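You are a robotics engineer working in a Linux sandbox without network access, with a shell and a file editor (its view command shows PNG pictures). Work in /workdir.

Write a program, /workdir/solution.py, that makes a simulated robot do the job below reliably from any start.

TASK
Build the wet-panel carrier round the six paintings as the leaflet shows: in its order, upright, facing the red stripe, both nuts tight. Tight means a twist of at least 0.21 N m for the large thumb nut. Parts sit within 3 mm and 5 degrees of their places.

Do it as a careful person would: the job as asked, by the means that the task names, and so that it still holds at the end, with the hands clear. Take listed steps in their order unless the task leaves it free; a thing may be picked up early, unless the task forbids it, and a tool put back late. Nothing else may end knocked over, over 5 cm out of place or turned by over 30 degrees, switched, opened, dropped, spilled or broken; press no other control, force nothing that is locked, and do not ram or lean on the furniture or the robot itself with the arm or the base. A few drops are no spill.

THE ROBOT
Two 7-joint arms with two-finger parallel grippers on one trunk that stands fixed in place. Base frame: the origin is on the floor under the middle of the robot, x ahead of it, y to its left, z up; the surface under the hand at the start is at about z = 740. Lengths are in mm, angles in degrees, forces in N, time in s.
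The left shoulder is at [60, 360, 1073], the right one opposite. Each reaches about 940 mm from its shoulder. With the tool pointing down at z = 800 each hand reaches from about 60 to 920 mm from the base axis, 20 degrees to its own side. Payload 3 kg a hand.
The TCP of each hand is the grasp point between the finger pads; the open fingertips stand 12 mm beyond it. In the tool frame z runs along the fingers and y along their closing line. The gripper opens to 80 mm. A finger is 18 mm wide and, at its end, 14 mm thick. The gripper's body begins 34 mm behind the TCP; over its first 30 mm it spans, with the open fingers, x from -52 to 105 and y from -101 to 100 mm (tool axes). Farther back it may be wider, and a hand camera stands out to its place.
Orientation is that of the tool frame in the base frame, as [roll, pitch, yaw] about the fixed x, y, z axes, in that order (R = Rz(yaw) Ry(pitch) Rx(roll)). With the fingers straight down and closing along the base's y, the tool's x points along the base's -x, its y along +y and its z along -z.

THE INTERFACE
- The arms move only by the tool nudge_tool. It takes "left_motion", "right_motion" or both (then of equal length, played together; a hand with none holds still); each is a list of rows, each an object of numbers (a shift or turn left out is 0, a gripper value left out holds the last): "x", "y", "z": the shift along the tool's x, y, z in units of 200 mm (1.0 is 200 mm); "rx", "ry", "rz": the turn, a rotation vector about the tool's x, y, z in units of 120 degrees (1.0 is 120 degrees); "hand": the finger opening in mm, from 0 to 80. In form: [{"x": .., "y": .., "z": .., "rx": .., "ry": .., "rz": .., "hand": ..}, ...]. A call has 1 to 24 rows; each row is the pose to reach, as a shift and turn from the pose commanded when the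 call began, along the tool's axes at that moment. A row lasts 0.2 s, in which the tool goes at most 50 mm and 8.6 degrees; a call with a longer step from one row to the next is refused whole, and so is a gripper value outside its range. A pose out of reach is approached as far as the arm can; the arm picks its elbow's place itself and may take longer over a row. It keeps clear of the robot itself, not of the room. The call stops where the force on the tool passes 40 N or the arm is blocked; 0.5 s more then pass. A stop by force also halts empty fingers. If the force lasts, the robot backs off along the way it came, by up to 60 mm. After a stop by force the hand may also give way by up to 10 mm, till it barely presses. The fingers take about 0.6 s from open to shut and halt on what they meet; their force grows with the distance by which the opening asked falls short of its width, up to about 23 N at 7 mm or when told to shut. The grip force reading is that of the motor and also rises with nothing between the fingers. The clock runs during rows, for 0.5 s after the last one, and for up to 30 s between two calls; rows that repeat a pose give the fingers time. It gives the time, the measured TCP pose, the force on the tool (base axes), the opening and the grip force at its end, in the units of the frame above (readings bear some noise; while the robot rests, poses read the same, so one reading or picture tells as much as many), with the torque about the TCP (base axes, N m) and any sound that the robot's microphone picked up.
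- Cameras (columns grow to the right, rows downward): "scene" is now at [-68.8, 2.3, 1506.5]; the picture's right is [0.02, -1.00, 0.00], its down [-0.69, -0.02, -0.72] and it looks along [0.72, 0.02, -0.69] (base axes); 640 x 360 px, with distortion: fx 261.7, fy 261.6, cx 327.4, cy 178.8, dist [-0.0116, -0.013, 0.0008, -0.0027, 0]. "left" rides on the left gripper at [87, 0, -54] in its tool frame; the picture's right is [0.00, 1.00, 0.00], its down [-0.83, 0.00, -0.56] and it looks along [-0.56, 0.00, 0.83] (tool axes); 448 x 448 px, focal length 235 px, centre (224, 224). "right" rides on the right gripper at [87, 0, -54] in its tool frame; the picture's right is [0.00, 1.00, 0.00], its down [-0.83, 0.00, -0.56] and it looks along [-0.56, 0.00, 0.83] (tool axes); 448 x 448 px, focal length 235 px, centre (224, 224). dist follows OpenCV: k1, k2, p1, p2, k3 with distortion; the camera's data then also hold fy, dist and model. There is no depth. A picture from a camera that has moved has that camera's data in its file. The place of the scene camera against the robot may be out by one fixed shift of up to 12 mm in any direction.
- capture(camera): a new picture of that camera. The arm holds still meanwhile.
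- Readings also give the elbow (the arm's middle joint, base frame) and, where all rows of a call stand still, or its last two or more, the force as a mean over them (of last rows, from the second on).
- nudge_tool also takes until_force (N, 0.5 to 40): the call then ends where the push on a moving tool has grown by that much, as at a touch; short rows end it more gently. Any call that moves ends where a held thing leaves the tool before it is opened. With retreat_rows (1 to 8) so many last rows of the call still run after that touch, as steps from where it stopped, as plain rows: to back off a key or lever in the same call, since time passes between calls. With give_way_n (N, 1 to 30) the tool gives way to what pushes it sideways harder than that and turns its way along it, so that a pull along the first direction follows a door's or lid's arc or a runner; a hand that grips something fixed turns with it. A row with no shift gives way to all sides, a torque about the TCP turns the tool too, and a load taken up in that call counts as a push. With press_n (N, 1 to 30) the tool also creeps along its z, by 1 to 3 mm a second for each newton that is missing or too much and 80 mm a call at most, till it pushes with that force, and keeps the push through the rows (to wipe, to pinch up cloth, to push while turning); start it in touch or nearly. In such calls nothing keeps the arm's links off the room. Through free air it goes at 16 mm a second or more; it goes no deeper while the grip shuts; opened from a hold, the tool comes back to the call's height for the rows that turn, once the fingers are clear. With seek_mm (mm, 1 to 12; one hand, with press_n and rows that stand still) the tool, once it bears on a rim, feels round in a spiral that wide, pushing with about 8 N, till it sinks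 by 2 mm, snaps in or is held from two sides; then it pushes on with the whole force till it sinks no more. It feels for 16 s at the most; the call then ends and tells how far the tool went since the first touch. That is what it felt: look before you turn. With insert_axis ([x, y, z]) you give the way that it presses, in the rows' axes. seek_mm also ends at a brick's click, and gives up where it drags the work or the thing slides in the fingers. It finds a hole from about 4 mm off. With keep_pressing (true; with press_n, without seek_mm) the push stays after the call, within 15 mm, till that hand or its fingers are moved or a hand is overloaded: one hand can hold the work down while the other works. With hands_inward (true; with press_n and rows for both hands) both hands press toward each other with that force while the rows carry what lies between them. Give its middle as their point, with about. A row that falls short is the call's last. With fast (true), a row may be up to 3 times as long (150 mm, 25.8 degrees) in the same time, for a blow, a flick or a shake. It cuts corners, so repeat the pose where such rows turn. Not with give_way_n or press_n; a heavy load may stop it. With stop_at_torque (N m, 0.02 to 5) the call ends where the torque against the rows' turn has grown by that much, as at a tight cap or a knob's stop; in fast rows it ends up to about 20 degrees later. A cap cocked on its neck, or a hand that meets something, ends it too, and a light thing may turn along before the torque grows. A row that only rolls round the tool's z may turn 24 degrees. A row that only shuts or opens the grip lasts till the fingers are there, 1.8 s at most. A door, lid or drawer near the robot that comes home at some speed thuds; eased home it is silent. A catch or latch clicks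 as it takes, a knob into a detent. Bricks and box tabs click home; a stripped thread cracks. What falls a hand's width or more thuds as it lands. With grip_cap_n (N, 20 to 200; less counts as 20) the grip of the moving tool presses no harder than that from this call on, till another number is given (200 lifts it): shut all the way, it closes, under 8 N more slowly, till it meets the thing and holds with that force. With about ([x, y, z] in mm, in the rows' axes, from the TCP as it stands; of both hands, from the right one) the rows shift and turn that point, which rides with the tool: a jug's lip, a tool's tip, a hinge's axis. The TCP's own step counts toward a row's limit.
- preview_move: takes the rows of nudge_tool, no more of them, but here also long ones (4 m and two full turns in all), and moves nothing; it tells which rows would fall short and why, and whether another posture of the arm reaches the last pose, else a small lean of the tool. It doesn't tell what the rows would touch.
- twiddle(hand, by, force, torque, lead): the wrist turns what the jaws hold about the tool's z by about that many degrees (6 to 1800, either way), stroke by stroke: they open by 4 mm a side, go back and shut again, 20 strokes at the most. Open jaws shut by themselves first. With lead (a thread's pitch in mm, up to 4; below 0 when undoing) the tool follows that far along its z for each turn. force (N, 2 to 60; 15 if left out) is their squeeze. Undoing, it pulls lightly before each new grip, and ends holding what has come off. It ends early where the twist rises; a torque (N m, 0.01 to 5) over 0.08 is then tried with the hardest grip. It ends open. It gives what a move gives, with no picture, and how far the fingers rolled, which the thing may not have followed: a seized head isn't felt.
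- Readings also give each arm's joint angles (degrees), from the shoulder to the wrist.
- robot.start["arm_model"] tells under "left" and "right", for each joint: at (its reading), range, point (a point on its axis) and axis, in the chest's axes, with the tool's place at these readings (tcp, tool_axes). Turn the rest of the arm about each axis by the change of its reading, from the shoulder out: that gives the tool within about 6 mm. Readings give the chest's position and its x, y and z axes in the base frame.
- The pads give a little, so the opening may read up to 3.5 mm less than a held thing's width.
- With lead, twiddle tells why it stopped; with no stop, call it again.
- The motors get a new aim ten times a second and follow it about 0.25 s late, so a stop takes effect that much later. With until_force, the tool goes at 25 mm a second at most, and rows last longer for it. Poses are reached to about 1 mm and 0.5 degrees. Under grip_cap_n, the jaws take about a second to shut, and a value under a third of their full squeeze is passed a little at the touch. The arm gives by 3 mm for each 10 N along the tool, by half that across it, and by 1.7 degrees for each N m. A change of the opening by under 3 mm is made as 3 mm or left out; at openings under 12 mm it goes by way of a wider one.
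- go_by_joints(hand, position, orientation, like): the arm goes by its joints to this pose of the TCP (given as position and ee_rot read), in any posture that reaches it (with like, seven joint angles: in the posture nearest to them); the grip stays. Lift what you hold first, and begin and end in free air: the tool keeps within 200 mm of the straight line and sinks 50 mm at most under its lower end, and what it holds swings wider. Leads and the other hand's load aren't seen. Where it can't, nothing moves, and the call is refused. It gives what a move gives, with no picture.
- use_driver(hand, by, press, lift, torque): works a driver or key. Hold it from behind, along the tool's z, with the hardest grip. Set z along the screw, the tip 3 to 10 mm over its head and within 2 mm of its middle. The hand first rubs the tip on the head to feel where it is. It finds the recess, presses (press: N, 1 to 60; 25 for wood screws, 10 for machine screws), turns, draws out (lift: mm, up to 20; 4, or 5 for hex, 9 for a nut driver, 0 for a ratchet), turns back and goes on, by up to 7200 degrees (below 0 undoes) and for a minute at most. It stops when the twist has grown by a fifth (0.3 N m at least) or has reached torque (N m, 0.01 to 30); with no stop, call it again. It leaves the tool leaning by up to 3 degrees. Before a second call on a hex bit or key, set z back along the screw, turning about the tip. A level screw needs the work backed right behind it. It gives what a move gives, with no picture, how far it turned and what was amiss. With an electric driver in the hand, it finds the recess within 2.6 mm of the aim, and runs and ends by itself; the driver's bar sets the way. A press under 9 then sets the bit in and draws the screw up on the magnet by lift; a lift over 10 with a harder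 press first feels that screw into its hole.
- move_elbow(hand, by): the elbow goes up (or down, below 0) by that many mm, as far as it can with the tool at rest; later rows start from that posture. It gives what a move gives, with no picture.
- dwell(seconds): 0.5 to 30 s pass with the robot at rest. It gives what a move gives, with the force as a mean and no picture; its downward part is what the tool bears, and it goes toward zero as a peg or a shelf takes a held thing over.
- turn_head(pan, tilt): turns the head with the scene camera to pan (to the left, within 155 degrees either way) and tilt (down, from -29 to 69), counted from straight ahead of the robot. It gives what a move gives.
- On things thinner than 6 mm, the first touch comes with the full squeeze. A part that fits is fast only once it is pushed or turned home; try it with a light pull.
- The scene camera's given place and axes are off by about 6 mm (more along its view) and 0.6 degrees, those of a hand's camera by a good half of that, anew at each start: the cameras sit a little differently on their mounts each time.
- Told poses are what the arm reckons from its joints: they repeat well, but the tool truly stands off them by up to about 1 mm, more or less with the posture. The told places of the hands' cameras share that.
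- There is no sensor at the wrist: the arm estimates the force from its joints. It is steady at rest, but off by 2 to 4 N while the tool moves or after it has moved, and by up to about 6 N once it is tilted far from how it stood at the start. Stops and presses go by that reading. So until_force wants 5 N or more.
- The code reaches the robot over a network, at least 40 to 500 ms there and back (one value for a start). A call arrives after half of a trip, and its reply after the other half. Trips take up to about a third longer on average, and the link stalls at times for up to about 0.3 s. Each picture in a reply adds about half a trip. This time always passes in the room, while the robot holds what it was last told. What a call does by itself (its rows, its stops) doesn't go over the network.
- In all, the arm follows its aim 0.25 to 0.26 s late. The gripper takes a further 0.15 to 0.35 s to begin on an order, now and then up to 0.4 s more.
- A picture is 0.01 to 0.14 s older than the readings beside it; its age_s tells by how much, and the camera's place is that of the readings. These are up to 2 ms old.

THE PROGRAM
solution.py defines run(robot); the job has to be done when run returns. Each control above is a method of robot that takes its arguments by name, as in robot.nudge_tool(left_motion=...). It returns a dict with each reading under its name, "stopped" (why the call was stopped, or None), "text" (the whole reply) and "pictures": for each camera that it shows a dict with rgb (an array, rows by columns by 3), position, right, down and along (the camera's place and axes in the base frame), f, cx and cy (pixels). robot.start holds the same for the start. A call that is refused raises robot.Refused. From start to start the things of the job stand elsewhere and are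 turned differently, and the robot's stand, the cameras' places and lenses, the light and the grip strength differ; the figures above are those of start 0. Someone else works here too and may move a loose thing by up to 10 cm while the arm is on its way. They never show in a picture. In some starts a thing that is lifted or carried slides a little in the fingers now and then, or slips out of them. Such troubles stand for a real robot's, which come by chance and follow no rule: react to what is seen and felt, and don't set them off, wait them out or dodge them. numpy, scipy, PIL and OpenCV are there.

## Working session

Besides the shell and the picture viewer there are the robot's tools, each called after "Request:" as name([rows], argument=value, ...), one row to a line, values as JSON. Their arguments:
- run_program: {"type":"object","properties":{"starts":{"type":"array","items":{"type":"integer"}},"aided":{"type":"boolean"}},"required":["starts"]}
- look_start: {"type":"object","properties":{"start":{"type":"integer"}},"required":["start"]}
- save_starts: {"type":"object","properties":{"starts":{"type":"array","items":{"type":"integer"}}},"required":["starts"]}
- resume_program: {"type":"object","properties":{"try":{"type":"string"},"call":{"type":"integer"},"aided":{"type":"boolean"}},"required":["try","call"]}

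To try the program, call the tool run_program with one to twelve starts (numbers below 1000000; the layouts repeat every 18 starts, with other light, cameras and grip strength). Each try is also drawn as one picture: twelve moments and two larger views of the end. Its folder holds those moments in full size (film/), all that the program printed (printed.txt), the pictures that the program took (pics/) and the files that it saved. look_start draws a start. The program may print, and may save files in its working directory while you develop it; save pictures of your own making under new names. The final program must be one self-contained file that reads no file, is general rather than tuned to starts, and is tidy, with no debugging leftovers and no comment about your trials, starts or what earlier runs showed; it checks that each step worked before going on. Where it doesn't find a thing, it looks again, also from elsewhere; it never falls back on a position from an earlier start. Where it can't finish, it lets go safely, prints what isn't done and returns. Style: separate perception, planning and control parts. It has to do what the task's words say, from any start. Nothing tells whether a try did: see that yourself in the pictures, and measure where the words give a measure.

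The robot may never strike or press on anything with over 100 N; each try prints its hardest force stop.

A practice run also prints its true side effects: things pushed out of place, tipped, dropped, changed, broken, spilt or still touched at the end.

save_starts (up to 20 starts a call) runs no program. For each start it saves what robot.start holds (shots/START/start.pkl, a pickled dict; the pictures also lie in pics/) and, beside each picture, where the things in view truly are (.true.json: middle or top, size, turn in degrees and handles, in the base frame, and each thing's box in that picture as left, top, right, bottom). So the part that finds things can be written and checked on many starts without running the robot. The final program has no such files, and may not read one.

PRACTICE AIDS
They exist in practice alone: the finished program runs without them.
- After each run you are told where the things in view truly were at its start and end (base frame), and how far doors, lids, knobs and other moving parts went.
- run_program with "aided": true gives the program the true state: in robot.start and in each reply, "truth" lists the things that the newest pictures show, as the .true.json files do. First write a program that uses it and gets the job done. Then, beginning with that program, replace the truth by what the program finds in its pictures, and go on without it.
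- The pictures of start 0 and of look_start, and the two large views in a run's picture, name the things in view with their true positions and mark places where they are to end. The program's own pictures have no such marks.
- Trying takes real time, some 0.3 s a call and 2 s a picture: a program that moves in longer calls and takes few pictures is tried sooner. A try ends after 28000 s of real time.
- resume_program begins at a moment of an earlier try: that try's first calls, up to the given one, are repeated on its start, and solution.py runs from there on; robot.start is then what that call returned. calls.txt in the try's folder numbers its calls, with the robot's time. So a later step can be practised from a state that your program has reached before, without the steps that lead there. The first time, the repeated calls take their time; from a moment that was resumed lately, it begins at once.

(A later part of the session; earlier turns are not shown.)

```bash
cd /workdir && cat src/a_model.py
```

```text
"""Builds the wet-panel carrier round its six paintings, as the leaflet shows.

Parts of the program:
  models      the shapes of the parts and of the hand
  perception  finds the parts in pictures and fits their poses to the edges seen
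  planning    reach, clearance and the choice of grips and of the place to work at
  control     arm and gripper moves
  the job     the leaflet's steps, each one checked before the next begins

Lengths are in mm and angles in degrees, unless a name or a comment says otherwise.
"""
import copy
import itertools
from collections import Counter, namedtuple

import cv2
import numpy as np
from scipy.ndimage import gaussian_filter1d, map_coordinates
from scipy.optimize import linear_sum_assignment
from scipy.spatial import cKDTree
from scipy.spatial.transform import Rotation

# =====================================================================================
# Models
# =====================================================================================

X, Y, Z = np.eye(3)
HANDS = ("left", "right")
TABLE = 740.0


def unit(v):
    return v / np.linalg.norm(v, axis=-1, keepdims=True)


def wrap(angle, period=360.0):
    return (angle + period / 2) % period - period / 2


def frame(x=0.0, y=0.0, z=0.0, yaw=0.0, pitch=0.0, roll=0.0):
    angles = np.radians([yaw, pitch, roll])
    (cy, cp, cr), (sy, sp, sr) = np.cos(angles).tolist(), np.sin(angles).tolist()
    return np.array([[cy * cp, cy * sp * sr - sy * cr, cy * sp * cr + sy * sr, x],
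                     [sy * cp, sy * sp * sr + cy * cr, sy * sp * cr - cy * sr, y],
                     [-sp, cp * sr, cp * cr, z], [0, 0, 0, 1]])


def from_twist(twist):
    """Pose from a shift and a rotation vector (degrees)."""
    pose = np.eye(4)
    pose[:3, :3] = Rotation.from_rotvec(twist[3:], degrees=True).as_matrix()
    pose[:3, 3] = twist[:3]
    return pose


def to_twist(pose):
    return np.r_[pose[:3, 3], Rotation.from_matrix(pose[:3, :3]).as_rotvec(degrees=True)]


def inverse(pose):
    back = np.eye(4)
    back[:3, :3] = pose[:3, :3].T
    back[:3, 3] = -pose[:3, :3].T @ pose[:3, 3]
    return back


def apply(pose, points):
    return np.asarray(points, float) @ pose[:3, :3].T + pose[:3, 3]


def yaw_of(pose):
    return np.degrees(np.arctan2(pose[1, 0], pose[0, 0]))


def tilt_of(pose):
    """Angle between a part's own upward axis and the vertical."""
    return np.degrees(np.arccos(np.clip(pose[2, 2], -1, 1)))


def upright(pose):
    return frame(*pose[:3, 3], yaw_of(pose))


def raised(pose, height):
    return frame(z=height) @ pose


class Shape:
    """A part as solid boxes, which hide things, and short pieces of edge, which show in pictures.

    A piece has a middle, a direction, a length, the way to its darker side if that is
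    known, and a radius if it is the axis of a round bar, of which the outline shows.
    """

    PIECE = 11.0

    def __init__(self):
        self.boxes = np.zeros((0, 2, 3))
        self.pieces = np.zeros((0, 11))
        self.outer = None

    def solid(self, low, high):
        self.boxes = np.concatenate([self.boxes, [np.sort([low, high], axis=0)]])
        return self

    def edge(self, start, end, dark=(0, 0, 0), radius=0.0):
        start, end = np.array(start, float), np.array(end, float)
        length = np.linalg.norm(end - start)
        count = int(np.ceil(length / self.PIECE))
        rows = [np.r_[start + (end - start) * (i + 0.5) / count, (end - start) / length, length / count, dark, radius]
                for i in range(count)]
        self.pieces = np.vstack([self.pieces, rows])
        return self

    def outline(self, corners, dark_inside=False):
        corners = np.array(corners, float)
        for start, end in zip(corners, np.roll(corners, -1, axis=0)):
            self.edge(start, end, unit(corners.mean(0) - (start + end) / 2) * dark_inside)
        return self

    def rectangle(self, x0, x1, y0, y1, z, dark_inside=False):
        return self.outline([(x0, y0, z), (x1, y0, z), (x1, y1, z), (x0, y1, z)], dark_inside)

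    def circle(self, x, y, z, radius, count, dark_inside=False):
        angles = np.arange(count) * 2 * np.pi / count
        reach = radius * (1 + 1 / np.cos(np.pi / count)) / 2
        return self.outline([(x + reach * np.cos(a), y + reach * np.sin(a), z) for a in angles], dark_inside)

    def block(self, x0, x1, y0, y1, z0, z1):
        self.solid((x0, y0, z0), (x1, y1, z1))
        self.rectangle(x0, x1, y0, y1, z0).rectangle(x0, x1, y0, y1, z1)
        for x, y in itertools.product((x0, x1), (y0, y1)):
            self.edge((x, y, z0), (x, y, z1))
        return self

    def round_bar(self, start, end, radius):
        return self.edge(start, end, radius=radius).edge(start, end, radius=-radius)

    def within(self, *boxes):
        """Sets the boxes that a hand has to keep clear of, where they differ from the solid ones."""
        self.outer = np.array(boxes, float)
        return self

    @property
    def hull(self):
        return self.boxes if self.outer is None else self.outer

    @property
    def bounds(self):
        return self.boxes[:, 0].min(0), self.boxes[:, 1].max(0)


# Each part has its origin in the middle of the face that it stands on. The floor's stripe and the
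# painted side of a panel look along -y, the grooves of a wall along +x.
FLOOR_TOP = 15.0
ROD_X, ROD_TOP = 101.0, 153.0
WALL_X = 77.6
WALL_HEIGHT, TENON = 108.0, 9.0
GROOVE_Y = 63.0 - 18.0 * np.arange(8)
GROOVE_WIDTH, GROOVE_MOUTH, GROOVE_DEPTH = 4.9, 6.2, 6.0
PAINTING_HEIGHT, GUARD_HEIGHT = 100.0, 36.0
BAR_HEIGHT, BAR_PAD, PLATE_HEIGHT, HANDLE_HEIGHT, NUT_HEIGHT = 12.0, 4.0, 5.0, 55.0, 14.0
GRIP_RADIUS, GRIP_HEIGHT = 6.2, 46.5
BAR_SEAT, HANDLE_SEAT, NUT_SEAT, THREAD_START = 119.0, 131.0, 136.0, 143.0
STAND_HEIGHT = 16.0
SLOT_Y, SLOT_FLOOR = (-80.0, -40.0, 20.0, 80.0), 5.0


def floor_shape():
    shape = Shape().block(-116, 116, -83, 83, 0, FLOOR_TOP)
    for side in (-1, 1):
        shape.rectangle(side * WALL_X - 4.35, side * WALL_X + 4.35, -50.3, 50.3, FLOOR_TOP, dark_inside=True)
        shape.solid((side * ROD_X - 2.1, -2.1, FLOOR_TOP), (side * ROD_X + 2.1, 2.1, ROD_TOP))
        shape.round_bar((side * ROD_X, 0, FLOOR_TOP), (side * ROD_X, 0, ROD_TOP - 2), 3.0)
    shape.edge((-60, -74, FLOOR_TOP), (60, -74, FLOOR_TOP), dark=-Y)
    return shape.within(shape.boxes[0], *[((x - 3, -3, 0), (x + 3, 3, ROD_TOP)) for x in (-ROD_X, ROD_X)])


def wall_shape():
    root = 8 - GROOVE_DEPTH
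    shape = Shape().solid((-8, -76, 0), (root, 76, WALL_HEIGHT)).block(-4, 4, -50, 50, -TENON, 0)
    limits = np.r_[-76, np.sort(np.r_[GROOVE_Y - GROOVE_WIDTH / 2, GROOVE_Y + GROOVE_WIDTH / 2]), 76]
    for z in (0, WALL_HEIGHT):
        shape.edge((-8, -76, z), (-8, 76, z)).edge((-8, -76, z), (8, -76, z)).edge((-8, 76, z), (8, 76, z))
    for y in (-76, 76):
        shape.edge((-8, y, 0), (-8, y, WALL_HEIGHT))
    for y0, y1 in limits.reshape(-1, 2):
        shape.solid((root, y0, 0), (8, y1, WALL_HEIGHT))
        shape.edge((8, y0, 0), (8, y1, 0)).edge((8, y0, WALL_HEIGHT), (8, y1, WALL_HEIGHT))
        for y, outward in ((y0, -Y), (y1, Y)):
            shape.edge((8, y, 0), (8, y, WALL_HEIGHT))
            if abs(y) < 76:
                lip = y - outward[1] * (GROOVE_MOUTH - GROOVE_WIDTH) / 2
                shape.edge((root, lip, WALL_HEIGHT), (8, lip, WALL_HEIGHT), dark=outward)
    for y in GROOVE_Y:
        shape.edge((root, y - GROOVE_WIDTH / 2, WALL_HEIGHT), (root, y + GROOVE_WIDTH / 2, WALL_HEIGHT), dark=X)
    return shape.within(((-8, -76, 0), (8, 76, WALL_HEIGHT)), ((-4, -50, -TENON), (4, 50, 0)))


def bar_shape():
    shape = Shape().block(-116, 116, -24, 24, BAR_PAD, BAR_HEIGHT).solid((-60, -18, 0), (60, 18, BAR_PAD))
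    for side in (-1, 1):
        shape.circle(side * ROD_X, 0, BAR_HEIGHT, 3.8, 8)
    return shape


def handle_shape():
    shape = Shape().block(-116, 116, -13, 13, 0, PLATE_HEIGHT)
    axis = GRIP_HEIGHT
    shape.round_bar((-34, 0, axis), (34, 0, axis), GRIP_RADIUS).solid((-50, -4.9, axis - 4.9), (50, 4.9, axis + 4.9))
    for side in (-1, 1):
        shape.circle(side * ROD_X, 0, PLATE_HEIGHT, 3.8, 8)
        shape.solid((side * 44, -6, PLATE_HEIGHT), (side * 57, 6, axis))
    return shape.within(shape.boxes[0], ((-57, -7, 0), (57, 7, HANDLE_HEIGHT)))


def nut_shape():
    shape = Shape().solid((-12.8, -5.3, 0), (12.8, 5.3, NUT_HEIGHT)).solid((-5.3, -12.8, 0), (5.3, 12.8, NUT_HEIGHT))
    shape.solid((-9.8, -9.8, 0), (9.8, 9.8, NUT_HEIGHT))
    shape.circle(0, 0, NUT_HEIGHT, 3.0, 8, dark_inside=True).circle(0, 0, NUT_HEIGHT, 13.8, 16).circle(0, 0, 4, 13.8, 16)
    return shape.round_bar((0, 0, 5), (0, 0, NUT_HEIGHT - 1), 14.0).within(((-14, -14, 0), (14, 14, NUT_HEIGHT)))


def leaflet_shape():
    sheet, shape = frame(0, -97, 0, roll=-30), Shape()
    for x0, x1, low, high in ((-210, 210, 8, 305), (93, 190, 18, 85)):
        shape.outline(apply(sheet, [(x0, 0, low), (x1, 0, low), (x1, 0, high), (x0, 0, high)]))
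    for height in (100, 188):
        shape.edge(*apply(sheet, [(-200, 0, height), (200, 0, height)]))
    steps = apply(sheet, np.linspace(0, 310, 9)[:, None] * Z)
    for lower, upper in zip(steps, steps[1:]):
        shape.solid((-208, upper[1] + 2, lower[2]), (208, 97, upper[2] - 6))
    return shape.within(*[((-214, lower[1], lower[2]), (214, 97, upper[2])) for lower, upper in zip(steps, steps[1:])])


SHAPES = {
    "leaflet": leaflet_shape(),
    "floor": floor_shape(),
    "wall": wall_shape(),
    "guard": Shape().block(-75, 75, -2, 2, 0, GUARD_HEIGHT),
    "painting": Shape().block(-75, 75, -2, 2, 0, PAINTING_HEIGHT),
    "bar": bar_shape(),
    "handle": handle_shape(),
    "nut": nut_shape(),
    "stand": Shape().block(-22, 22, -65, 65, 0, STAND_HEIGHT),
    "rack": Shape().block(-60, 60, -95, 95, 0, 20),
}

# The hand camera in the tool frame: picture's right, picture's down, line of sight, place.
CAMERA_MOUNT = np.array([[0, -0.8274, -0.5616, 86.6], [1, 0, 0, 0], [0, -0.5616, 0.8274, -53.6], [0, 0, 0, 1]])


def finger_boxes(gap):
    """The two fingers in the tool frame: pads, sloping shanks and roots."""
    boxes = []
    for side in (-1, 1):
        for half, inner, outer, top, bottom in ((9.2, 0, 14.5, -8, 12), (10, 4, 21, -16, -6), (11, 8, 28, -25, -14), (13, 8, 38, -46, -23)):
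            boxes.append(np.sort([(-half, side * (gap / 2 + inner), top), (half, side * (gap / 2 + outer), bottom)], 0))
    return np.array(boxes)


# Palm (lower and upper), wrist, camera and the camera's strut.
PALM_BOXES = np.array([[(-21, -102, -60), (21, 102, -34)], [(-28, -102, -104), (28, 102, -60)],
                       [(-48, -66, -215), (48, 66, -104)], [(74, -16, -86), (113, 16, -46)],
                       [(25, -8, -102), (90, 8, -62)]], float)


class Posed:
    """Something whose pose can be fitted by twists about its own axes, or about its parent's if it is held."""

    held = False

    def shift(self, twist):
        self.pose = from_twist(twist) @ self.pose if self.held else self.pose @ from_twist(twist)

    def shift_since(self, pose):
        return to_twist(self.pose @ inverse(pose) if self.held else inverse(pose) @ self.pose)


class Part(Posed):
    """A thing on the table: its pose counts from its parent, which is another part, a hand's name or None."""

    def __init__(self, kind, pose, parent=None, name=None):
        self.kind, self.shape, self.pose, self.parent = kind, SHAPES[kind], pose, parent
        self.name = name or kind

    def __deepcopy__(self, memo):
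        return Part(self.kind, self.pose, copy.deepcopy(self.parent, memo), self.name)

    def world(self, tools=None):
        """Pose in the base frame; tools gives the poses of the hands by name."""
        if self.parent is None:
            return self.pose
        if isinstance(self.parent, Part):
            return self.parent.world(tools) @ self.pose
        return tools[self.parent] @ self.pose

    def attach(self, parent, tools=None):
        """Let the part ride with another parent from now on, where it is."""
        pose = self.world(tools)
        self.parent, self.pose = parent, np.eye(4)
        self.pose = inverse(self.world(tools)) @ pose

    @property
    def held(self):
        return self.parent in HANDS

    @property
    def holder(self):
        """The name of the hand that carries the part, or None."""
        return self.parent.holder if isinstance(self.parent, Part) else self.parent

    @property
    def base(self):
        """The part that stands on the table and bears this one."""
        return self.parent.base if isinstance(self.parent, Part) else self

    def rides_on(self, other):
        return self is other or (isinstance(self.parent, Part) and self.parent.rides_on(other))
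```

```bash
cd /workdir && cat src/h_job.py
```

```text
# =====================================================================================
# The job
# =====================================================================================

class Job:
    """Works through the leaflet. After trouble it puts back what it holds and tries again, if need be after a new look round."""

    ATTEMPTS, TRIES_OF_A_STEP = 25, 6

    def __init__(self, robot):
        self.arms = Arms(robot)
        self.bench = Bench(self.arms)
        self.homes, self.tight, self.prepared = {}, set(), False
        self.origin = self.gripped = None

    @property
    def parts(self):
        return self.bench.parts

    def run(self):
        for hand in HANDS:
            self.arms.move(hand, raised(self.arms.tools[hand], max(1080 - self.arms.tools[hand][2, 3], 0)), PARK[hand])
        failures, failed_looks, unsure = Counter(), 0, True
        for _ in range(self.ATTEMPTS):
            try:
                if unsure:
                    failed_looks += 1
                    self.bench.survey()
                    failed_looks = 0
                self.prepare()
                self.assemble()
                self.fasten()
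                break
            except (Trouble, self.arms.robot.Refused) as trouble:
                print("Trouble:", trouble)
                note("trouble", trouble)  #dbg
                self.withdraw()
                step = sum(part.base.kind == "floor" for part in self.parts)
                failures[step] += 1
                unsure = isinstance(trouble, Missing) or failed_looks > 0 or failures[step] % 2 == 0
                if failed_looks > 1 or failures[step] == self.TRIES_OF_A_STEP:
                    break
        for hand in HANDS:
            self.bench.park(hand)

    def undone(self):
        if not self.parts:
            return ["all steps"]
        return [left[0].name for left, _ in open_steps(self.parts)] + ["tightening the nuts"] * (len(self.tight) < 2)

    # ---- taking and letting go

    def reach(self, hand, pose, gap=None):
        self.bench.park(other(hand))
        self.arms.travel(self.bench.room(hand), pose, gap)

    def close_on(self, hand, part, grip, kind):
        """Comes over a part, looks, and shuts the fingers on it. grip is the tool's pose in the part's frame."""
        arms, handling = self.arms, HANDLING[kind]
        self.reach(hand, part.world() @ grip @ frame(z=-60), handling.opening)
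        self.bench.check_loose(self.bench.sight(hand, part))
        goal = upright(part.world()) @ grip
        if self.bench.room(hand, part).spare(goal, handling.opening) < 0:
            raise Trouble(f"there is no room to take the {part.name}")
        arms.move(hand, goal @ frame(z=-24), step=20.0)
        if arms.feel(hand, goal, 9.0) and np.linalg.norm(arms.tools[hand][:3, 3] - goal[:3, 3]) > 2:
            raise Missing(f"the fingers met something at the {part.name}")
        arms.grip(hand, 0)
        if not self.holds(hand, kind):
            raise Missing(f"the fingers missed the {part.name}")
        part.pose = upright(part.pose)

    def holds(self, hand, kind):
        width = HANDLING[kind].width
        return max(width - 4, 1.2) < self.arms.gaps[hand] < width + 3

    def take(self, choice):
        hand, part, arms = choice.hand, choice.part, self.arms
        self.close_on(hand, part, choice.grip.pose, part.kind)
        self.origin = (part.parent, part.pose)
        self.hold(hand, part, choice.grip.pose)
        stuck = arms.feel(hand, raised(arms.aims[hand], HANDLING[part.kind].lift), 14.0)
        self.refit(hand, part)
        if stuck:
            raise Trouble(f"the {part.name} doesn't come free")
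        slide = to_twist(part.pose @ choice.grip.pose)
        if part.kind in SMALL and (slide[2] > 4 or abs(slide[4]) > 7):
            raise Trouble(f"the {part.name} has slid toward the fingertips")

    def hold(self, hand, part, grip):
        part.parent, part.pose = hand, inverse(grip)
        self.gripped = part.pose

    def refit(self, hand, part, base=None):
        """Looks at the held part and, if given, at what lies under it. Returns the views."""
        if not self.holds(hand, part.kind):
            raise Trouble(f"the {part.name} has slipped out")
        views = self.bench.fit_held(hand, part, self.gripped)
        self.gripped = part.pose
        if base is self.bench.floor:
            self.bench.check_floor(views)
        if base is not None:
            self.bench.fit_over(views, part, base)
        return views

    def let_go(self, hand, part, parent, pose):
        """Opens the fingers on a part that now belongs at a pose on its parent, and draws the hand out."""
        arms = self.arms
        arms.grip(hand, HANDLING[part.kind].release)
        part.parent, part.pose = parent, pose
        if parent is self.bench.floor:
            arms.move(hand, raised(arms.aims[hand], max(TABLE + 175 - arms.aims[hand][2, 3], 40)), step=15.0)
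        else:
            arms.move(hand, arms.aims[hand] @ frame(z=-60), step=15.0)

    def over(self, part, base, pose, height, aside=(0, 0)):
        """The tool's pose that holds a part at a height over a pose on a base, or on the table if the base is None."""
        return (base.world() if base else np.eye(4)) @ frame(*aside, height) @ pose @ inverse(part.pose)

    def height_over(self, part, base, pose):
        return (self.arms.tools[part.parent] - self.over(part, base, pose, 0))[2, 3]

    def lower_onto(self, hand, part, base, pose, height, tolerance):
        """Lowers a part from a height to a pose on a base, with a fresh look and a slightly different aim at each try."""
        arms, foot = self.arms, (0, 0, part.shape.bounds[0][2])
        for aside in ((0, 0), (0, 0), (0.7, 0.7), (-0.7, -0.7), (0.7, -0.7), (-0.7, 0.7)):
            arms.move(hand, self.over(part, base, pose, height + 3), step=10.0)
            self.refit(hand, part, base)
            if base is self.bench.floor and self.bench.room(hand, part).spare(self.over(part, base, pose, 0)) < 0:
                raise Trouble(f"the {part.name} has turned too far in the fingers")
            arms.settle(hand, self.over(part, base, pose, height, aside), apply(part.pose, foot), tolerance, 5)
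            arms.press_down(hand, self.height_over(part, base, pose) + 0.5, 7.0, 2.0)
            self.refit(hand, part, base)
            left = part.world(arms.tools)[2, 3] - (base.world() @ pose if base else pose)[2, 3]
            note("lowered", part, left, tilt_of(part.world(arms.tools)))  #dbg
            if left < 2.5 and tilt_of(part.world(arms.tools)) < 2.5:
                return
            arms.move(hand, raised(arms.aims[hand], height + 6 - left), step=5.0)
        raise Trouble(f"the {part.name} doesn't go in")

    def set_down(self, hand, part, base, pose):
        """Puts the held part on the table, or back in its holder."""
        height = HANDLING[part.kind].lift - 3
        self.reach(hand, self.over(part, base, pose, height + 15))
        self.refit(hand, part, base)
        self.lower_onto(hand, part, base, pose, height, 0.4 if base else 2.0)
        self.let_go(hand, part, base, pose)

    def withdraw(self):
        """After trouble: frees the hands, puts back what they hold and lifts them clear."""
        arms = self.arms
        for hand in HANDS:
            for part in [part for part in self.parts if part.parent == hand]:
                if self.holds(hand, part.kind):
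                    try:
                        self.lift_clear(hand)
                        self.set_down(hand, part, *self.origin)
                    except (Trouble, arms.robot.Refused) as trouble:
                        print("Trouble:", trouble)
                        if part.held and self.holds(hand, part.kind):
                            arms.feel(hand, raised(arms.aims[hand], TABLE - arms.aims[hand][2, 3]), 8.0)
                part.parent, part.pose = self.origin
            arms.grip(hand, min(arms.gaps[hand] + 10, 80))
            self.lift_clear(hand)

    def lift_clear(self, hand):
        """Raises a hand straight up till it and its load are clear of everything."""
        room, start = self.bench.room(hand), self.arms.aims[hand]
        height = next((height for height in range(0, 200, 10) if room.spare(raised(start, height)) > 15), 200)
        if height:
            self.arms.feel(hand, raised(start, height), 20.0, 8.0)

    # ---- bringing things within reach

    def prepare(self):
        for rack in of_kind(self.parts, "rack"):
            self.homes.setdefault(rack, rack.pose)
        for _ in range(4):
            if self.prepared and feasible(self.parts) or next(open_steps(self.parts), None) is None:
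                return
            chores = preparation(self.parts, self.bench.area)
            note("plan", chores)  #dbg
            if chores is None:
                raise Trouble("no way is found to bring all parts within reach")
            for part, goal in chores:
                {"floor": self.drag_floor, "rack": self.drag_rack}.get(part.kind, self.put_aside)(part, goal)
            self.prepared = True

    def put_aside(self, part, spot):
        choice = choose(self.parts, part, [spot, spot @ frame(yaw=180)])
        if choice.hand is None:
            raise Trouble(f"the {part.name} can't be put aside")
        self.take(choice)
        self.set_down(choice.hand, part, None, choice.seat)
        self.bench.sight(choice.hand, part)

    def drag_floor(self, floor, site):
        """Draws the floor to its site by its rods, stroke by stroke."""
        arms = self.arms
        for _ in range(12):
            stroke = next_stroke(self.parts, floor.pose, site)
            if stroke is None or site_miss(floor.pose, site).max() < 7:
                return
            hand = stroke.hand
            self.close_on(hand, floor, stroke.grip, "floor")
            start = arms.aims[hand]
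            arms.follow(hand, [raised(start, 1.5), frame(*stroke.shift) @ raised(start, 1.5)], step=5.0, until_force=20.0)
            moved = (arms.tools[hand][:3, 3] - start[:3, 3]) * [1, 1, 0]
            floor.pose = drawn(floor.pose, stroke.side, moved)[-1]
            arms.move(hand, frame(*moved) @ start)
            arms.grip(hand, HANDLING["floor"].release)
            arms.move(hand, arms.aims[hand] @ frame(z=-60), step=20.0)
            self.bench.sight(hand, floor, 10.0, 5.0)

    def drag_rack(self, rack, goal):
        """Draws a rack along its length by one of its paintings."""
        arms = self.arms
        shift = rack.pose[:3, 1] * ((goal[:3, 3] - rack.pose[:3, 3]) @ rack.pose[:3, 1])
        choice = min((choose(self.parts, part, [frame(*shift) @ part.world()], moved=rack)
                      for part in of_kind(self.parts, "painting") if part.parent is rack), key=lambda choice: choice.cost)
        if choice.hand is None:
            raise Trouble("a rack can't be drawn nearer")
        hand = choice.hand
        self.close_on(hand, choice.part, choice.grip.pose, "painting")
        start = arms.aims[hand]
        arms.follow(hand, [frame(*shift) @ start], step=4.0, until_force=20.0)
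        rack.pose = frame(*(arms.tools[hand][:3, 3] - start[:3, 3]) * [1, 1, 0]) @ rack.pose
        arms.grip(hand, HANDLING["painting"].opening)
        arms.move(hand, arms.aims[hand] @ frame(z=-60), step=20.0)
        self.bench.sight(hand, choice.part, 9.0, 5.0)

    def return_rack(self, rack):
        """Pushes a rack back to where it stood, by its last painting."""
        home, left = self.homes[rack], [part for part in self.parts if part.parent is rack]
        if len(left) == 1 and abs((home[:3, 3] - rack.pose[:3, 3]) @ rack.pose[:3, 1]) > 15:
            way_back = Solids(footprints(self.parts, rack, [home]))
            if way_back.gap_to(Solids.of_parts([part for part in self.parts if not part.rides_on(rack)])) > 5:
                self.drag_rack(rack, home)

    # ---- the leaflet's steps

    def assemble(self):
        seating = {"wall": self.seat_wall, "guard": self.seat_panel, "painting": self.seat_panel,
                   "bar": self.seat_on_rods, "handle": self.seat_on_rods, "nut": self.start_nut}
        while True:
            left, places = next(open_steps(self.parts), ([], []))
            if not left:
                return
            if left[0].kind == "painting":
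                self.return_rack(left[0].parent)
            choice = next_choice(self.parts, left, places)
            note("choice", choice, self)  #dbg
            if choice.hand is None:
                raise Trouble(f"the {choice.part.name} is out of reach")
            (self.take_guard if choice.part.kind == "guard" else self.take)(choice)
            seating[choice.part.kind](choice.hand, choice.part, choice.seat)

    def confirm(self, hand, part, seat):
        """Checks that a part that was let go sits on its seat. If that doesn't show, it is pressed home and felt."""
        arms, floor = self.arms, self.bench.floor
        miss = self.bench.seat_miss(hand, part, seat)
        note("confirm", part, miss, self)  #dbg
        if miss < 2.2:
            return
        top = HANDLE_HEIGHT - 2 if part.kind == "handle" else part.shape.bounds[1][2]
        aside = 30 * np.sign(apply(inverse(floor.pose @ seat), arms.tools[hand][:3, 3])[1]) * (part.kind == "wall")
        goal = tool_pose(*apply(floor.pose @ seat, (0, aside, top + 12)), yaw_of(arms.tools[hand] @ DOWN))
        above = raised(goal, max(arms.aims[hand][2, 3] - goal[2, 3], 45))
        arms.move(hand, above, gap=0)
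        arms.press_down(hand, above[2, 3] - goal[2, 3] + 1, 9.0, 3.0)
        proud = arms.tools[hand][2, 3] - goal[2, 3]
        note("pressed", part, proud)  #dbg
        arms.move(hand, above, step=15.0)
        if proud > 2.5:
            raise Trouble(f"the {part.name} isn't down on its seat")

    def seat_wall(self, hand, wall, seat):
        floor = self.bench.floor
        self.reach(hand, self.over(wall, floor, seat, 40))
        self.refit(hand, wall, floor)
        self.lower_onto(hand, wall, floor, seat, TENON + 2, 0.5)
        self.let_go(hand, wall, floor, seat)
        self.confirm(hand, wall, seat)

    def take_guard(self, choice):
        """In its rack a guard can be had only by a corner. It is stood on the table and taken again by its middle."""
        arms, hand, guard, middle = self.arms, choice.hand, choice.part, middle_grip(choice.grip)
        if choice.grip is middle:
            return self.take(choice)
        spot = perch(self.parts, self.bench.area, choice)
        note("perch", spot[:2, 3], yaw_of(spot))  #dbg
        if spot is None:
            raise Trouble("there is no room to stand the guard")
        self.take(choice)
        self.reach(hand, raised(spot, 30) @ inverse(guard.pose))
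        self.bench.check_loose(self.refit(hand, guard))
        arms.move(hand, raised(spot, 5) @ inverse(guard.pose), step=10.0)
        arms.feel(hand, raised(spot, -1) @ inverse(guard.pose), 6.0, 1.5)
        arms.grip(hand, 13)
        guard.parent, guard.pose = self.origin = None, spot
        arms.move(hand, spot @ middle.pose, step=12.0, turn=4.0)
        arms.grip(hand, 0)
        self.hold(hand, guard, middle.pose)
        arms.move(hand, raised(arms.aims[hand], 15), step=10.0)
        self.refit(hand, guard)

    def seat_panel(self, hand, panel, seat):
        self.reach(hand, self.over(panel, self.bench.floor, seat, WALL_HEIGHT + 20))
        self.refit(hand, panel, self.bench.floor)
        self.slide_in(hand, panel, seat)

    def slide_in(self, hand, panel, seat):
        """Dips a panel into its grooves, the corner under the camera first, and lowers it as far as the fingers fit."""
        arms, bench = self.arms, self.bench
        near = np.sign(apply(inverse(panel.pose), CAMERA_MOUNT[:3, 3])[0])

        def goal(height, shift=0.0, tilt=0.0):
            corner = frame(near * (75 + shift), 0, height, pitch=near * tilt)
            return bench.mouth(seat) @ corner @ frame(-near * 75) @ inverse(panel.pose)

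        for _ in range(5):
            arms.move(hand, goal(5, -2.3, 3.5), step=12.0)
            self.refit(hand, panel, bench.floor)
            corner = apply(panel.pose, (near * 75, 0, 0))
            arms.settle(hand, goal(2.5, -2.3, 3.5), corner, 0.35, 5)
            free = not arms.feel(hand, raised(arms.aims[hand], -8), 7.0, 1.5)
            free = free and arms.follow(hand, [goal(-5.5, 1.2, 3.5), goal(-5.5, 1.2), goal(-9)], step=1.5, turn=0.7, until_force=7.0)
            before = panel.pose
            self.refit(hand, panel, bench.floor)
            pushed = apply(panel.pose, (near * 75, 0, 0)) - corner
            note("dipped", panel, free, panel.shift_since(before), pushed)  #dbg
            if free and abs(pushed[0]) < 1.4 and pushed[2] > -3.5:
                break
            arms.move(hand, raised(arms.aims[hand], 18), step=6.0)
        else:
            raise Trouble(f"the {panel.name} doesn't enter its grooves")
        room, release = bench.room(hand, panel), HANDLING[panel.kind].release
        depth = next((depth for depth in range(int(WALL_HEIGHT), 50, -1) if room.spare(goal(-depth), release) > 2.5), 50)
        for _ in range(3):
            if not arms.feel(hand, goal(-depth), 8.0):
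                break
        note("slid", panel, depth, self.height_over(panel, bench.floor, seat))  #dbg
        if self.height_over(panel, bench.floor, seat) > WALL_HEIGHT - depth + 5:
            raise Trouble(f"the {panel.name} sticks in its grooves")
        self.let_go(hand, panel, bench.floor, seat)
        self.confirm(hand, panel, seat)

    def seat_on_rods(self, hand, part, seat):
        floor, above = self.bench.floor, ROD_TOP - seat[2, 3]
        beside = [self.over(part, floor, seat, above + 20, (0, aside)) for aside in (45, -45)]
        self.reach(hand, max(beside, key=lambda pose: reach_left(hand, pose)))
        self.refit(hand, part, floor)
        self.lower_onto(hand, part, floor, seat, above + (2.5 if part.kind == "handle" else 1.0), 0.4)
        self.let_go(hand, part, floor, seat)
        self.confirm(hand, part, seat)

    def start_nut(self, hand, nut, seat):
        """Sets a nut on its rod, down to where the thread takes it."""
        arms, floor = self.arms, self.bench.floor
        start = raised(seat, THREAD_START - NUT_SEAT)
        above = ROD_TOP - THREAD_START
        self.reach(hand, self.over(nut, floor, start, above + 25))
        for _ in range(3):
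            arms.move(hand, self.over(nut, floor, start, above + 14), step=10.0)
            self.refit(hand, nut, floor)
            arms.settle(hand, self.over(nut, floor, start, above + 2.5), apply(nut.pose, (0, 0, 0)), 0.35, 5)
            arms.press_down(hand, self.height_over(nut, floor, start) + 0.5, 6.0, 1.5)
            if self.height_over(nut, floor, start) > 3:
                arms.seek(hand)
            note("nut", self.height_over(nut, floor, start))  #dbg
            if self.height_over(nut, floor, start) < 3:
                return self.let_go(hand, nut, floor, start)
            arms.move(hand, raised(arms.aims[hand], 8), step=5.0)
        raise Trouble("a nut doesn't go on its rod")

    def fasten(self):
        """Runs both nuts down before either is tightened, so that the bar comes down level."""
        nuts = of_kind(self.parts, "nut")
        for nut in nuts + nuts[:1]:
            self.run_down(nut, NUT_SEAT + (2.2 if nut is nuts[0] and nut.pose[2, 3] > NUT_SEAT + 4 else 1.2))
        for nut in nuts + nuts[:1]:
            self.tighten(nut)

    def come_to(self, nut, height):
        """Brings the open hand round a nut, with its TCP at a height over the nut's foot.

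        Returns the hand, and its pose as a function of a turn about the rod.
        """
        arms, bench = self.arms, self.bench
        side = np.sign(nut.pose[0, 3])
        _, hand, yaw = turning_choice(self.parts, side)
        if np.linalg.norm((arms.tools[hand] - nut.world())[:2, 3]) > 10:
            self.reach(hand, bench.floor.pose @ tool_pose(side * ROD_X, 0, NUT_SEAT + 60, yaw), 40)
        arms.move(hand, bench.floor.pose @ tool_pose(side * ROD_X, 0, NUT_SEAT + 45, yaw), step=15.0, gap=40)
        bench.fit_nut(hand, nut)

        def pose(turn):
            return bench.floor.pose @ tool_pose(side * ROD_X, 0, nut.pose[2, 3] + height, yaw + turn)

        arms.move(hand, pose(0), step=10.0)
        return hand, pose

    def run_down(self, nut, height):
        for _ in range(6):
            before = nut.pose[2, 3]
            if before < height + 0.3:
                return
            hand, _ = self.come_to(nut, 20)
            stopped = self.arms.twiddle(hand, float(np.clip((nut.pose[2, 3] - height) * 360, 90, 900)))
            self.arms.move(hand, raised(self.arms.aims[hand], 22), step=15.0)
            self.bench.fit_nut(hand, nut)
            if nut.pose[2, 3] < NUT_SEAT + 2.5 and (stopped or before - nut.pose[2, 3] < 0.3):
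                return
        raise Trouble("a nut doesn't run down")

    def tighten(self, nut):
        """Turns a nut with the hardest grip till the pads have slid over its knurls in several strokes."""
        arms, slips = self.arms, 0
        hand, pose = self.come_to(nut, 15)
        for stroke in range(16):
            if stroke % 4 == 3:
                hand, pose = self.come_to(nut, 15)
            arms.move(hand, pose(SWING), turn=8.0)
            gaps = [arms.grip(hand, 0)]
            for turn in (20, 3, -11, -30, -SWING):
                arms.follow(hand, [pose(turn)], turn=4.0)
                gaps.append(arms.gaps[hand])
            note("stroke", gaps, arms.reply[hand + "_moment"], nut, self)  #dbg
            arms.grip(hand, 38)
            slips += np.ptp(gaps) > 0.55
            if slips >= (2 if nut in self.tight else 3):
                arms.move(hand, pose(0), raised(pose(0), 45), turn=8.0)
                self.tight.add(nut)
                return
        raise Trouble("a nut doesn't get tight")


def run(robot):
    job = Job(robot)
    try:
        job.run()
    except (Trouble, robot.Refused) as trouble:
        print("Trouble:", trouble)
    undone = job.undone()
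    print("Not done: " + ", ".join(undone) if undone else "The carrier is built and both nuts are tight.")
```

```bash
cd /workdir && cat src/f_control.py src/g_bench.py
```

```text
# =====================================================================================
# Control
# =====================================================================================

class Trouble(Exception):
    """A step didn't go as planned."""


class Missing(Trouble):
    """A thing isn't where it was last seen."""


class Arms:
    """Moves the two hands and keeps their latest readings."""

    ROWS = 22

    def __init__(self, robot):
        self.robot = robot
        self.cameras = {name: Camera(name) for name in HANDS}
        chest = np.eye(4)
        chest[:3, :3], chest[:3, 3] = np.transpose(robot.start["chest axes"]), robot.start["chest position"]
        self.linkages = {hand: Linkage(robot.start["arm_model"][hand], chest) for hand in HANDS}
        self.aims = {}
        self._read(robot.start)

    def _read(self, reply):
        self.reply, self.stopped = reply, bool(reply.get("stopped"))
        self.tools = {hand: frame(*reply[hand + "_position"], *reply[hand + "_ee_rot"][::-1]) for hand in HANDS}
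        self.gaps = {hand: reply[hand + "_finger_gap"] for hand in HANDS}
        self.angles = {hand: np.array(reply[hand + "_joint angles"], float) for hand in HANDS}
        self.forces = {hand: np.array(reply[hand + "_contact_force"], float) for hand in HANDS}
        for hand, tool in self.tools.items():
            miss = to_twist(inverse(self.aims.get(hand, tool)) @ tool)
            if hand not in self.aims or np.linalg.norm(miss[:3]) > 3 or np.linalg.norm(miss[3:]) > 1:
                self.aims[hand] = tool

    def _nudge(self, hand, poses, gap=None, **options):
        rows = []
        for pose in poses:
            values = to_twist(inverse(self.aims[hand]) @ pose) / [200, 200, 200, 120, 120, 120]
            rows.append(dict(zip(("x", "y", "z", "rx", "ry", "rz"), map(float, values))))
            if gap is not None:
                rows[-1]["hand"] = float(gap)
        reply = self.robot.nudge_tool(**{hand + "_motion": rows}, **options)
        start, self.aims[hand] = self.aims[hand], poses[-1]
        self._read(reply)
        if self.stopped or "press_n" in options:
            self.aims[hand] = self.tools[hand]
        if self.stopped and "until_force" in options:
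            line = poses[-1][:3, 3] - start[:3, 3]
            share = (self.tools[hand][:3, 3] - start[:3, 3]) @ line / max(line @ line, 1e-6)
            self.aims[hand] = blend(hand, start, poses[-1], np.clip(share, 0, 1))

    def follow(self, hand, poses, step=45.0, turn=7.5, gap=None, **options):
        """Takes the tool through the poses. False if a stop ended the move."""
        rows = way(hand, [self.aims[hand]] + list(poses), step, turn)
        for first in range(0, len(rows), self.ROWS):
            if first and self.aims[hand] is not rows[first - 1]:
                raise Trouble(f"the {hand} hand fell short")
            self._nudge(hand, rows[first:first + self.ROWS], gap, **options)
            if self.stopped:
                return False
        return True

    def move(self, hand, *poses, **options):
        """A move through free air, which has to arrive."""
        if not self.follow(hand, poses, **options):
            raise Trouble(f"the {hand} hand was stopped on its way")
        if np.linalg.norm(self.tools[hand][:3, 3] - poses[-1][:3, 3]) > 6:
            raise Trouble(f"the {hand} hand fell short")

    def swing(self, hand, pose, posture):
        """A move by the joints. False if the robot refuses it."""
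        angles = Rotation.from_matrix(pose[:3, :3]).as_euler("xyz", degrees=True)
        try:
            reply = self.robot.go_by_joints(hand=hand, position=pose[:3, 3].tolist(), orientation=angles.tolist(),
                                            like=posture.tolist())
        except self.robot.Refused:
            return False
        self.aims[hand] = pose
        self._read(reply)
        if self.stopped:
            raise Trouble(f"the {hand} hand was stopped on its way")
        return True

    def travel(self, room, goal, gap=None):
        """Takes a hand to a pose anywhere in its reach."""
        hand = room.hand
        if np.abs(to_twist(inverse(self.aims[hand]) @ goal) / [8, 8, 8, 1, 1, 1]).max() < 12:
            if room.clear(way(hand, [self.aims[hand], goal], 15.0, 10.0), min(room.spare(goal) - 2, 15)):
                return self.move(hand, goal, gap=gap)
        for first, last, posture in room.routes(self.aims[hand], goal, self.linkages[hand], self.angles[hand]):
            if np.abs(first - self.aims[hand]).max() > 2:
                self.move(hand, first)
            if posture is None:
                self.move(hand, last)
            if posture is None or self.swing(hand, last, posture):
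                return self.move(hand, goal, gap=gap)
        raise Trouble(f"the {hand} hand has no clear way")

    def feel(self, hand, pose, force=6.0, step=4.0):
        """Moves gently toward a pose. True if the tool met something first."""
        return not self.follow(hand, [pose], step=step, turn=2.0, until_force=force)

    def settle(self, hand, pose, point=(0, 0, 0), tolerance=0.25, tries=8):
        """Brings a point of the tool over its goal. The joints land in small steps, so the aim is varied till one fits."""
        aim = pose
        for attempt in range(tries):
            self.move(hand, raised(aim, 1.2 * (attempt % 2)), step=15.0, turn=3.0)
            miss = (apply(self.tools[hand], point) - apply(pose, point)) * [1, 1, 0]
            if np.linalg.norm(miss) < tolerance:
                break
            aim = frame(*(-0.6 * miss)) @ aim
        self.aims[hand] = self.tools[hand]

    def press_down(self, hand, depth, force=8.0, step=1.5):
        """Lowers the tool by a depth, and follows where a chamfer leads it aside. Returns the depth left to go."""
        bottom = self.tools[hand][2, 3] - depth
        for _ in range(5):
            before = self.tools[hand][2, 3]
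            if not self.feel(hand, raised(self.aims[hand], bottom - self.aims[hand][2, 3]), force, step):
                break
            if before - self.tools[hand][2, 3] < 0.7:
                break
            aside = (self.tools[hand][:3, 3] - self.aims[hand][:3, 3]) * [1, 1, 0]
            self.follow(hand, [frame(*aside) @ self.aims[hand]])
        return self.tools[hand][2, 3] - bottom

    def seek(self, hand):
        """Feels round for a hole while pressing lightly."""
        self._nudge(hand, [self.aims[hand]] * 3, press_n=6.0, seek_mm=5.0)

    def twiddle(self, hand, angle):
        """Screws what lies between the fingers down by an angle. True if the twist rose first."""
        self._read(self.robot.twiddle(hand=hand, by=angle, force=10.0, lead=1.0))
        self.aims[hand] = self.tools[hand]
        return self.stopped

    def grip(self, hand, gap):
        self._nudge(hand, [self.aims[hand]], gap)
        return self.gaps[hand]

    def rest(self, seconds=0.5):
        self._read(self.robot.dwell(seconds=seconds))

    def picture(self, name):
        self.rest()
        picture = self.robot.capture(camera=name)["pictures"][name]
        return View(self.cameras[name], picture, self.tools, self.gaps)


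# =====================================================================================
# Perception: keeping track while the hands work
# =====================================================================================

class Bench:
    """What is known of the things on the table, and the looks that keep it true."""

    # Poses of the left hand to look over the table from: x, y, z, yaw and lean. The right hand's mirror them.
    TOURS = (((470, 480, 1080, 0, -15), (700, 540, 1080, -60, -15), (720, 270, 1080, -80, -15),
              (470, 140, 1080, -20, -15), (640, 140, 1080, 70, -15), (600, 230, 1110, -15, 15)),
             ((560, 600, 1060, -45, -10), (760, 420, 1060, -130, -15), (560, 300, 1060, 0, -25),
              (660, 150, 1060, -40, -12), (480, 200, 1060, -75, -15), (620, 330, 1060, 90, -15)))
    # How far the six values of a pose may be off: for a part in its holder, in the fingers, and on the floor.
    PLAY = {"wall": (0.3, 0.5, 0, 0, 0, 0.3), "guard": (3, 0.4, 0, 1.5, 0, 0.4), "painting": (3, 0.4, 0, 1.5, 0, 0.4)}
    HELD = {"wall": (2, 0.4, 2, 0.7, 2, 0.6), "guard": (1.5, 0.2, 2, 0.5, 1.5, 0.5), "painting": (1.2, 0.2, 3, 0.5, 1.2, 0.5),
            "bar": (1, 0.3, 1, 0.5, 1, 0.3), "handle": (1, 0.3, 1, 0.5, 1, 0.3), "nut": (0.3, 0.1, 0.5, 0.1, 1, 0)}
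    SEATED_WALL = (0.4, 0.3, 0.1, 0.1, 0.3, 0.1)

    def __init__(self, arms):
        self.arms, self.parts, self.area = arms, [], None

    @property
    def floor(self):
        return floor_of(self.parts)

    def room(self, hand, *without):
        return Room(hand, [part for part in self.parts if part not in without], self.arms.tools, self.arms.gaps)

    def park(self, hand):
        if np.abs(self.arms.tools[hand] - PARK[hand]).max() > 3:
            self.arms.travel(self.room(hand), PARK[hand])

    def tour(self, poses):
        views = []
        for hand in HANDS:
            self.park(other(hand))
            for x, y, z, yaw, lean in poses:
                self.arms.travel(self.room(hand), tool_pose(x, y * SIDE[hand], z, yaw * SIDE[hand], lean), 80)
                views.append(self.arms.picture(hand))
        return views

    def survey(self):
        """Looks over the whole table, and once more from elsewhere if something isn't found."""
        views = []
        for poses in self.TOURS:
            views += self.tour(poses)
            if self.parts:
                missing = [part.name for part in follow_up(views, self.parts)]
            else:
                parts, missing = first_scene(views)
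                if not missing:
                    self.parts, self.area = parts, table_area(views, parts)
            note("survey", missing, self)  #dbg
            if not missing:
                return
        raise Missing("can't make out the " + ", ".join(missing))

    def sight(self, hand, part, shift=6.0, turn=3.0):
        """Fits a part from just above it. Trouble if it isn't where it was."""
        views, base = [self.arms.picture(hand)], part.base
        before = base.pose, part.pose
        search(views, self.parts, base, sliding(base, shift, turn), (1, 1, 1, 1, 1, 0.6))
        freedoms = {base: sliding(base)}
        if part is not base:
            search(views, self.parts, part, np.multiply(self.PLAY[part.kind], (2, 0, 0, 2.7, 0, 0)), (0.7, 1, 1, 0.4, 1, 1))
            freedoms[part] = self.PLAY[part.kind]
        refine(views, self.parts, freedoms)
        note("sight", part, before, views, self)  #dbg
        if support(views, self.parts, part)[0] < 0.35:
            base.pose, part.pose = before
            raise Missing(f"the {part.name} isn't where it was")
        return views

    def check_loose(self, views):
        """Trouble if a small part that the views should show well has gone."""
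        for part in loose(self.parts):
            pose = part.pose
            if support(views, self.parts, part)[1] > 10:
                search(views, self.parts, part, sliding(part, 5, 2), (1, 1, 1, 1, 1, 1))
                share, part.pose = support(views, self.parts, part)[0], pose
                note("loose", part, share)  #dbg
                if share < 0.2:
                    raise Missing(f"the {part.name} has been moved")

    def fit_held(self, hand, part, gripped):
        """Fits a part in the fingers, where it was gripped or has slid to since. Returns the views."""
        views, answers = [self.arms.picture(hand)], []
        down = -self.arms.tools[hand][2, :3]
        for sunk, turned in [(sunk, False) for sunk in range(0, 22, 3)] + [(0, True), (10, True)]:
            part.pose = frame(*sunk * down) @ gripped
            for _ in range(2 * turned):
                search(views, self.parts, part, (9, 0, 9, 0, 12, 0), (1.5, 1, 1.5, 1, 0.8, 1))
            start = part.pose
            refine(views, self.parts, {part: self.HELD[part.kind]}, tolerances=(2.5, 1.5, 1.0))
            answers.append((support(views, self.parts, part)[0] - (0.12 if turned else 0.04 * (sunk > 0)), start, part.pose))
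        share, part.pose, _ = max(answers, key=lambda answer: answer[0])
        note("held", part, gripped, answers, self)  #dbg
        if share < 0.2:
            raise Trouble(f"the {part.name} doesn't show in the fingers")
        return views

    def fit_over(self, views, part, base):
        """Fits a held part together with the thing that it is to go on, so that the camera's errors cancel."""
        freedoms = {part: self.HELD[part.kind], base: sliding(base, 1.5, 0.7), views[0]: VIEW_SLACK}
        freedoms.update({wall: self.SEATED_WALL for wall in of_kind(self.parts, "wall") if wall.parent is base})
        before = part.pose, base.pose  #dbg
        refine(views, self.parts, freedoms, tolerances=(2.5, 1.5, 1.0, 0.7))
        note("over", part, base, before, views, self)  #dbg

    def check_floor(self, views, shift=5.0, turn=2.0):
        """Finds the floor in a hand's views. Trouble if it isn't near where it was."""
        floor, pose = self.floor, self.floor.pose
        search(views, self.parts, floor, sliding(floor, shift, turn), (0.8, 0.8, 1, 1, 1, 0.4))
        refine(views, self.parts, {floor: sliding(floor, 2, 1)})
        share = joint_support(views, self.parts, moving_parts(self.parts, [floor]))
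        note("floor", floor, pose, share)  #dbg
        if share < 0.35:
            floor.pose = pose
            raise Missing("the floor isn't where it was")

    def seat_miss(self, hand, part, seat):
        """How far above its seat a part stands that has been let go, in mm at its higher end; infinite if not there."""
        views = [self.arms.picture(hand)]
        self.check_floor(views, 2.5, 1.0)
        answers = []
        for height in (0, 10, 30):
            part.pose = raised(seat, height)
            if height:
                search(views, self.parts, part, (1.2, 0, 10, 0, 4, 0), (0.6, 1, 1, 1, 1, 1))
            refine(views, self.parts, {part: (0.5, 0.4, 1.5, 0.3, 0.8, 0.3 * (part.kind != "nut"))}, tolerances=(1.5, 1.0))
            answers.append((support(views, self.parts, part)[0] - 0.1 * (height > 0), part.pose))
        share, pose = max(answers, key=lambda answer: answer[0])
        note("seat", part, seat, answers)  #dbg
        part.pose = seat
        ends = apply(pose, box_corners(np.array(part.shape.bounds) * [1, 1, 0]))
        return ends[:, 2].max() - seat[2, 3] if share > 0.3 else np.inf

    def fit_nut(self, hand, nut):
        """Finds the floor again, which turning drags a little, and how high a nut stands on its rod."""
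        views = [self.arms.picture(hand)]
        self.check_floor(views)
        search(views, self.parts, nut, (0, 0, 4, 0, 0, 0), (1, 1, 0.4, 1, 1, 1))
        refine(views, self.parts, {nut: (0, 0, 2, 0, 0, 0), self.floor: sliding(self.floor, 1, 0.5)})
        note("nutfit", nut, views, self)  #dbg
        if support(views, self.parts, nut)[0] < 0.3:
            raise Trouble("a nut isn't on its rod")

    def mouth(self, seat):
        """A panel's pose with its lower edge in the mouths of its grooves, as the two walls really stand."""
        walls = [wall for wall in of_kind(self.parts, "wall") if wall.parent is self.floor]
        ends = [apply(wall.pose, (8 - GROOVE_DEPTH, seat[1, 3] * np.sign(wall.pose[0, 0]), WALL_HEIGHT)) for wall in walls]
        line = (ends[1] - ends[0]) * np.sign((ends[1] - ends[0])[0] * seat[0, 0])
        return self.floor.pose @ frame(*np.mean(ends, 0), np.degrees(np.arctan2(line[1], line[0])))
```

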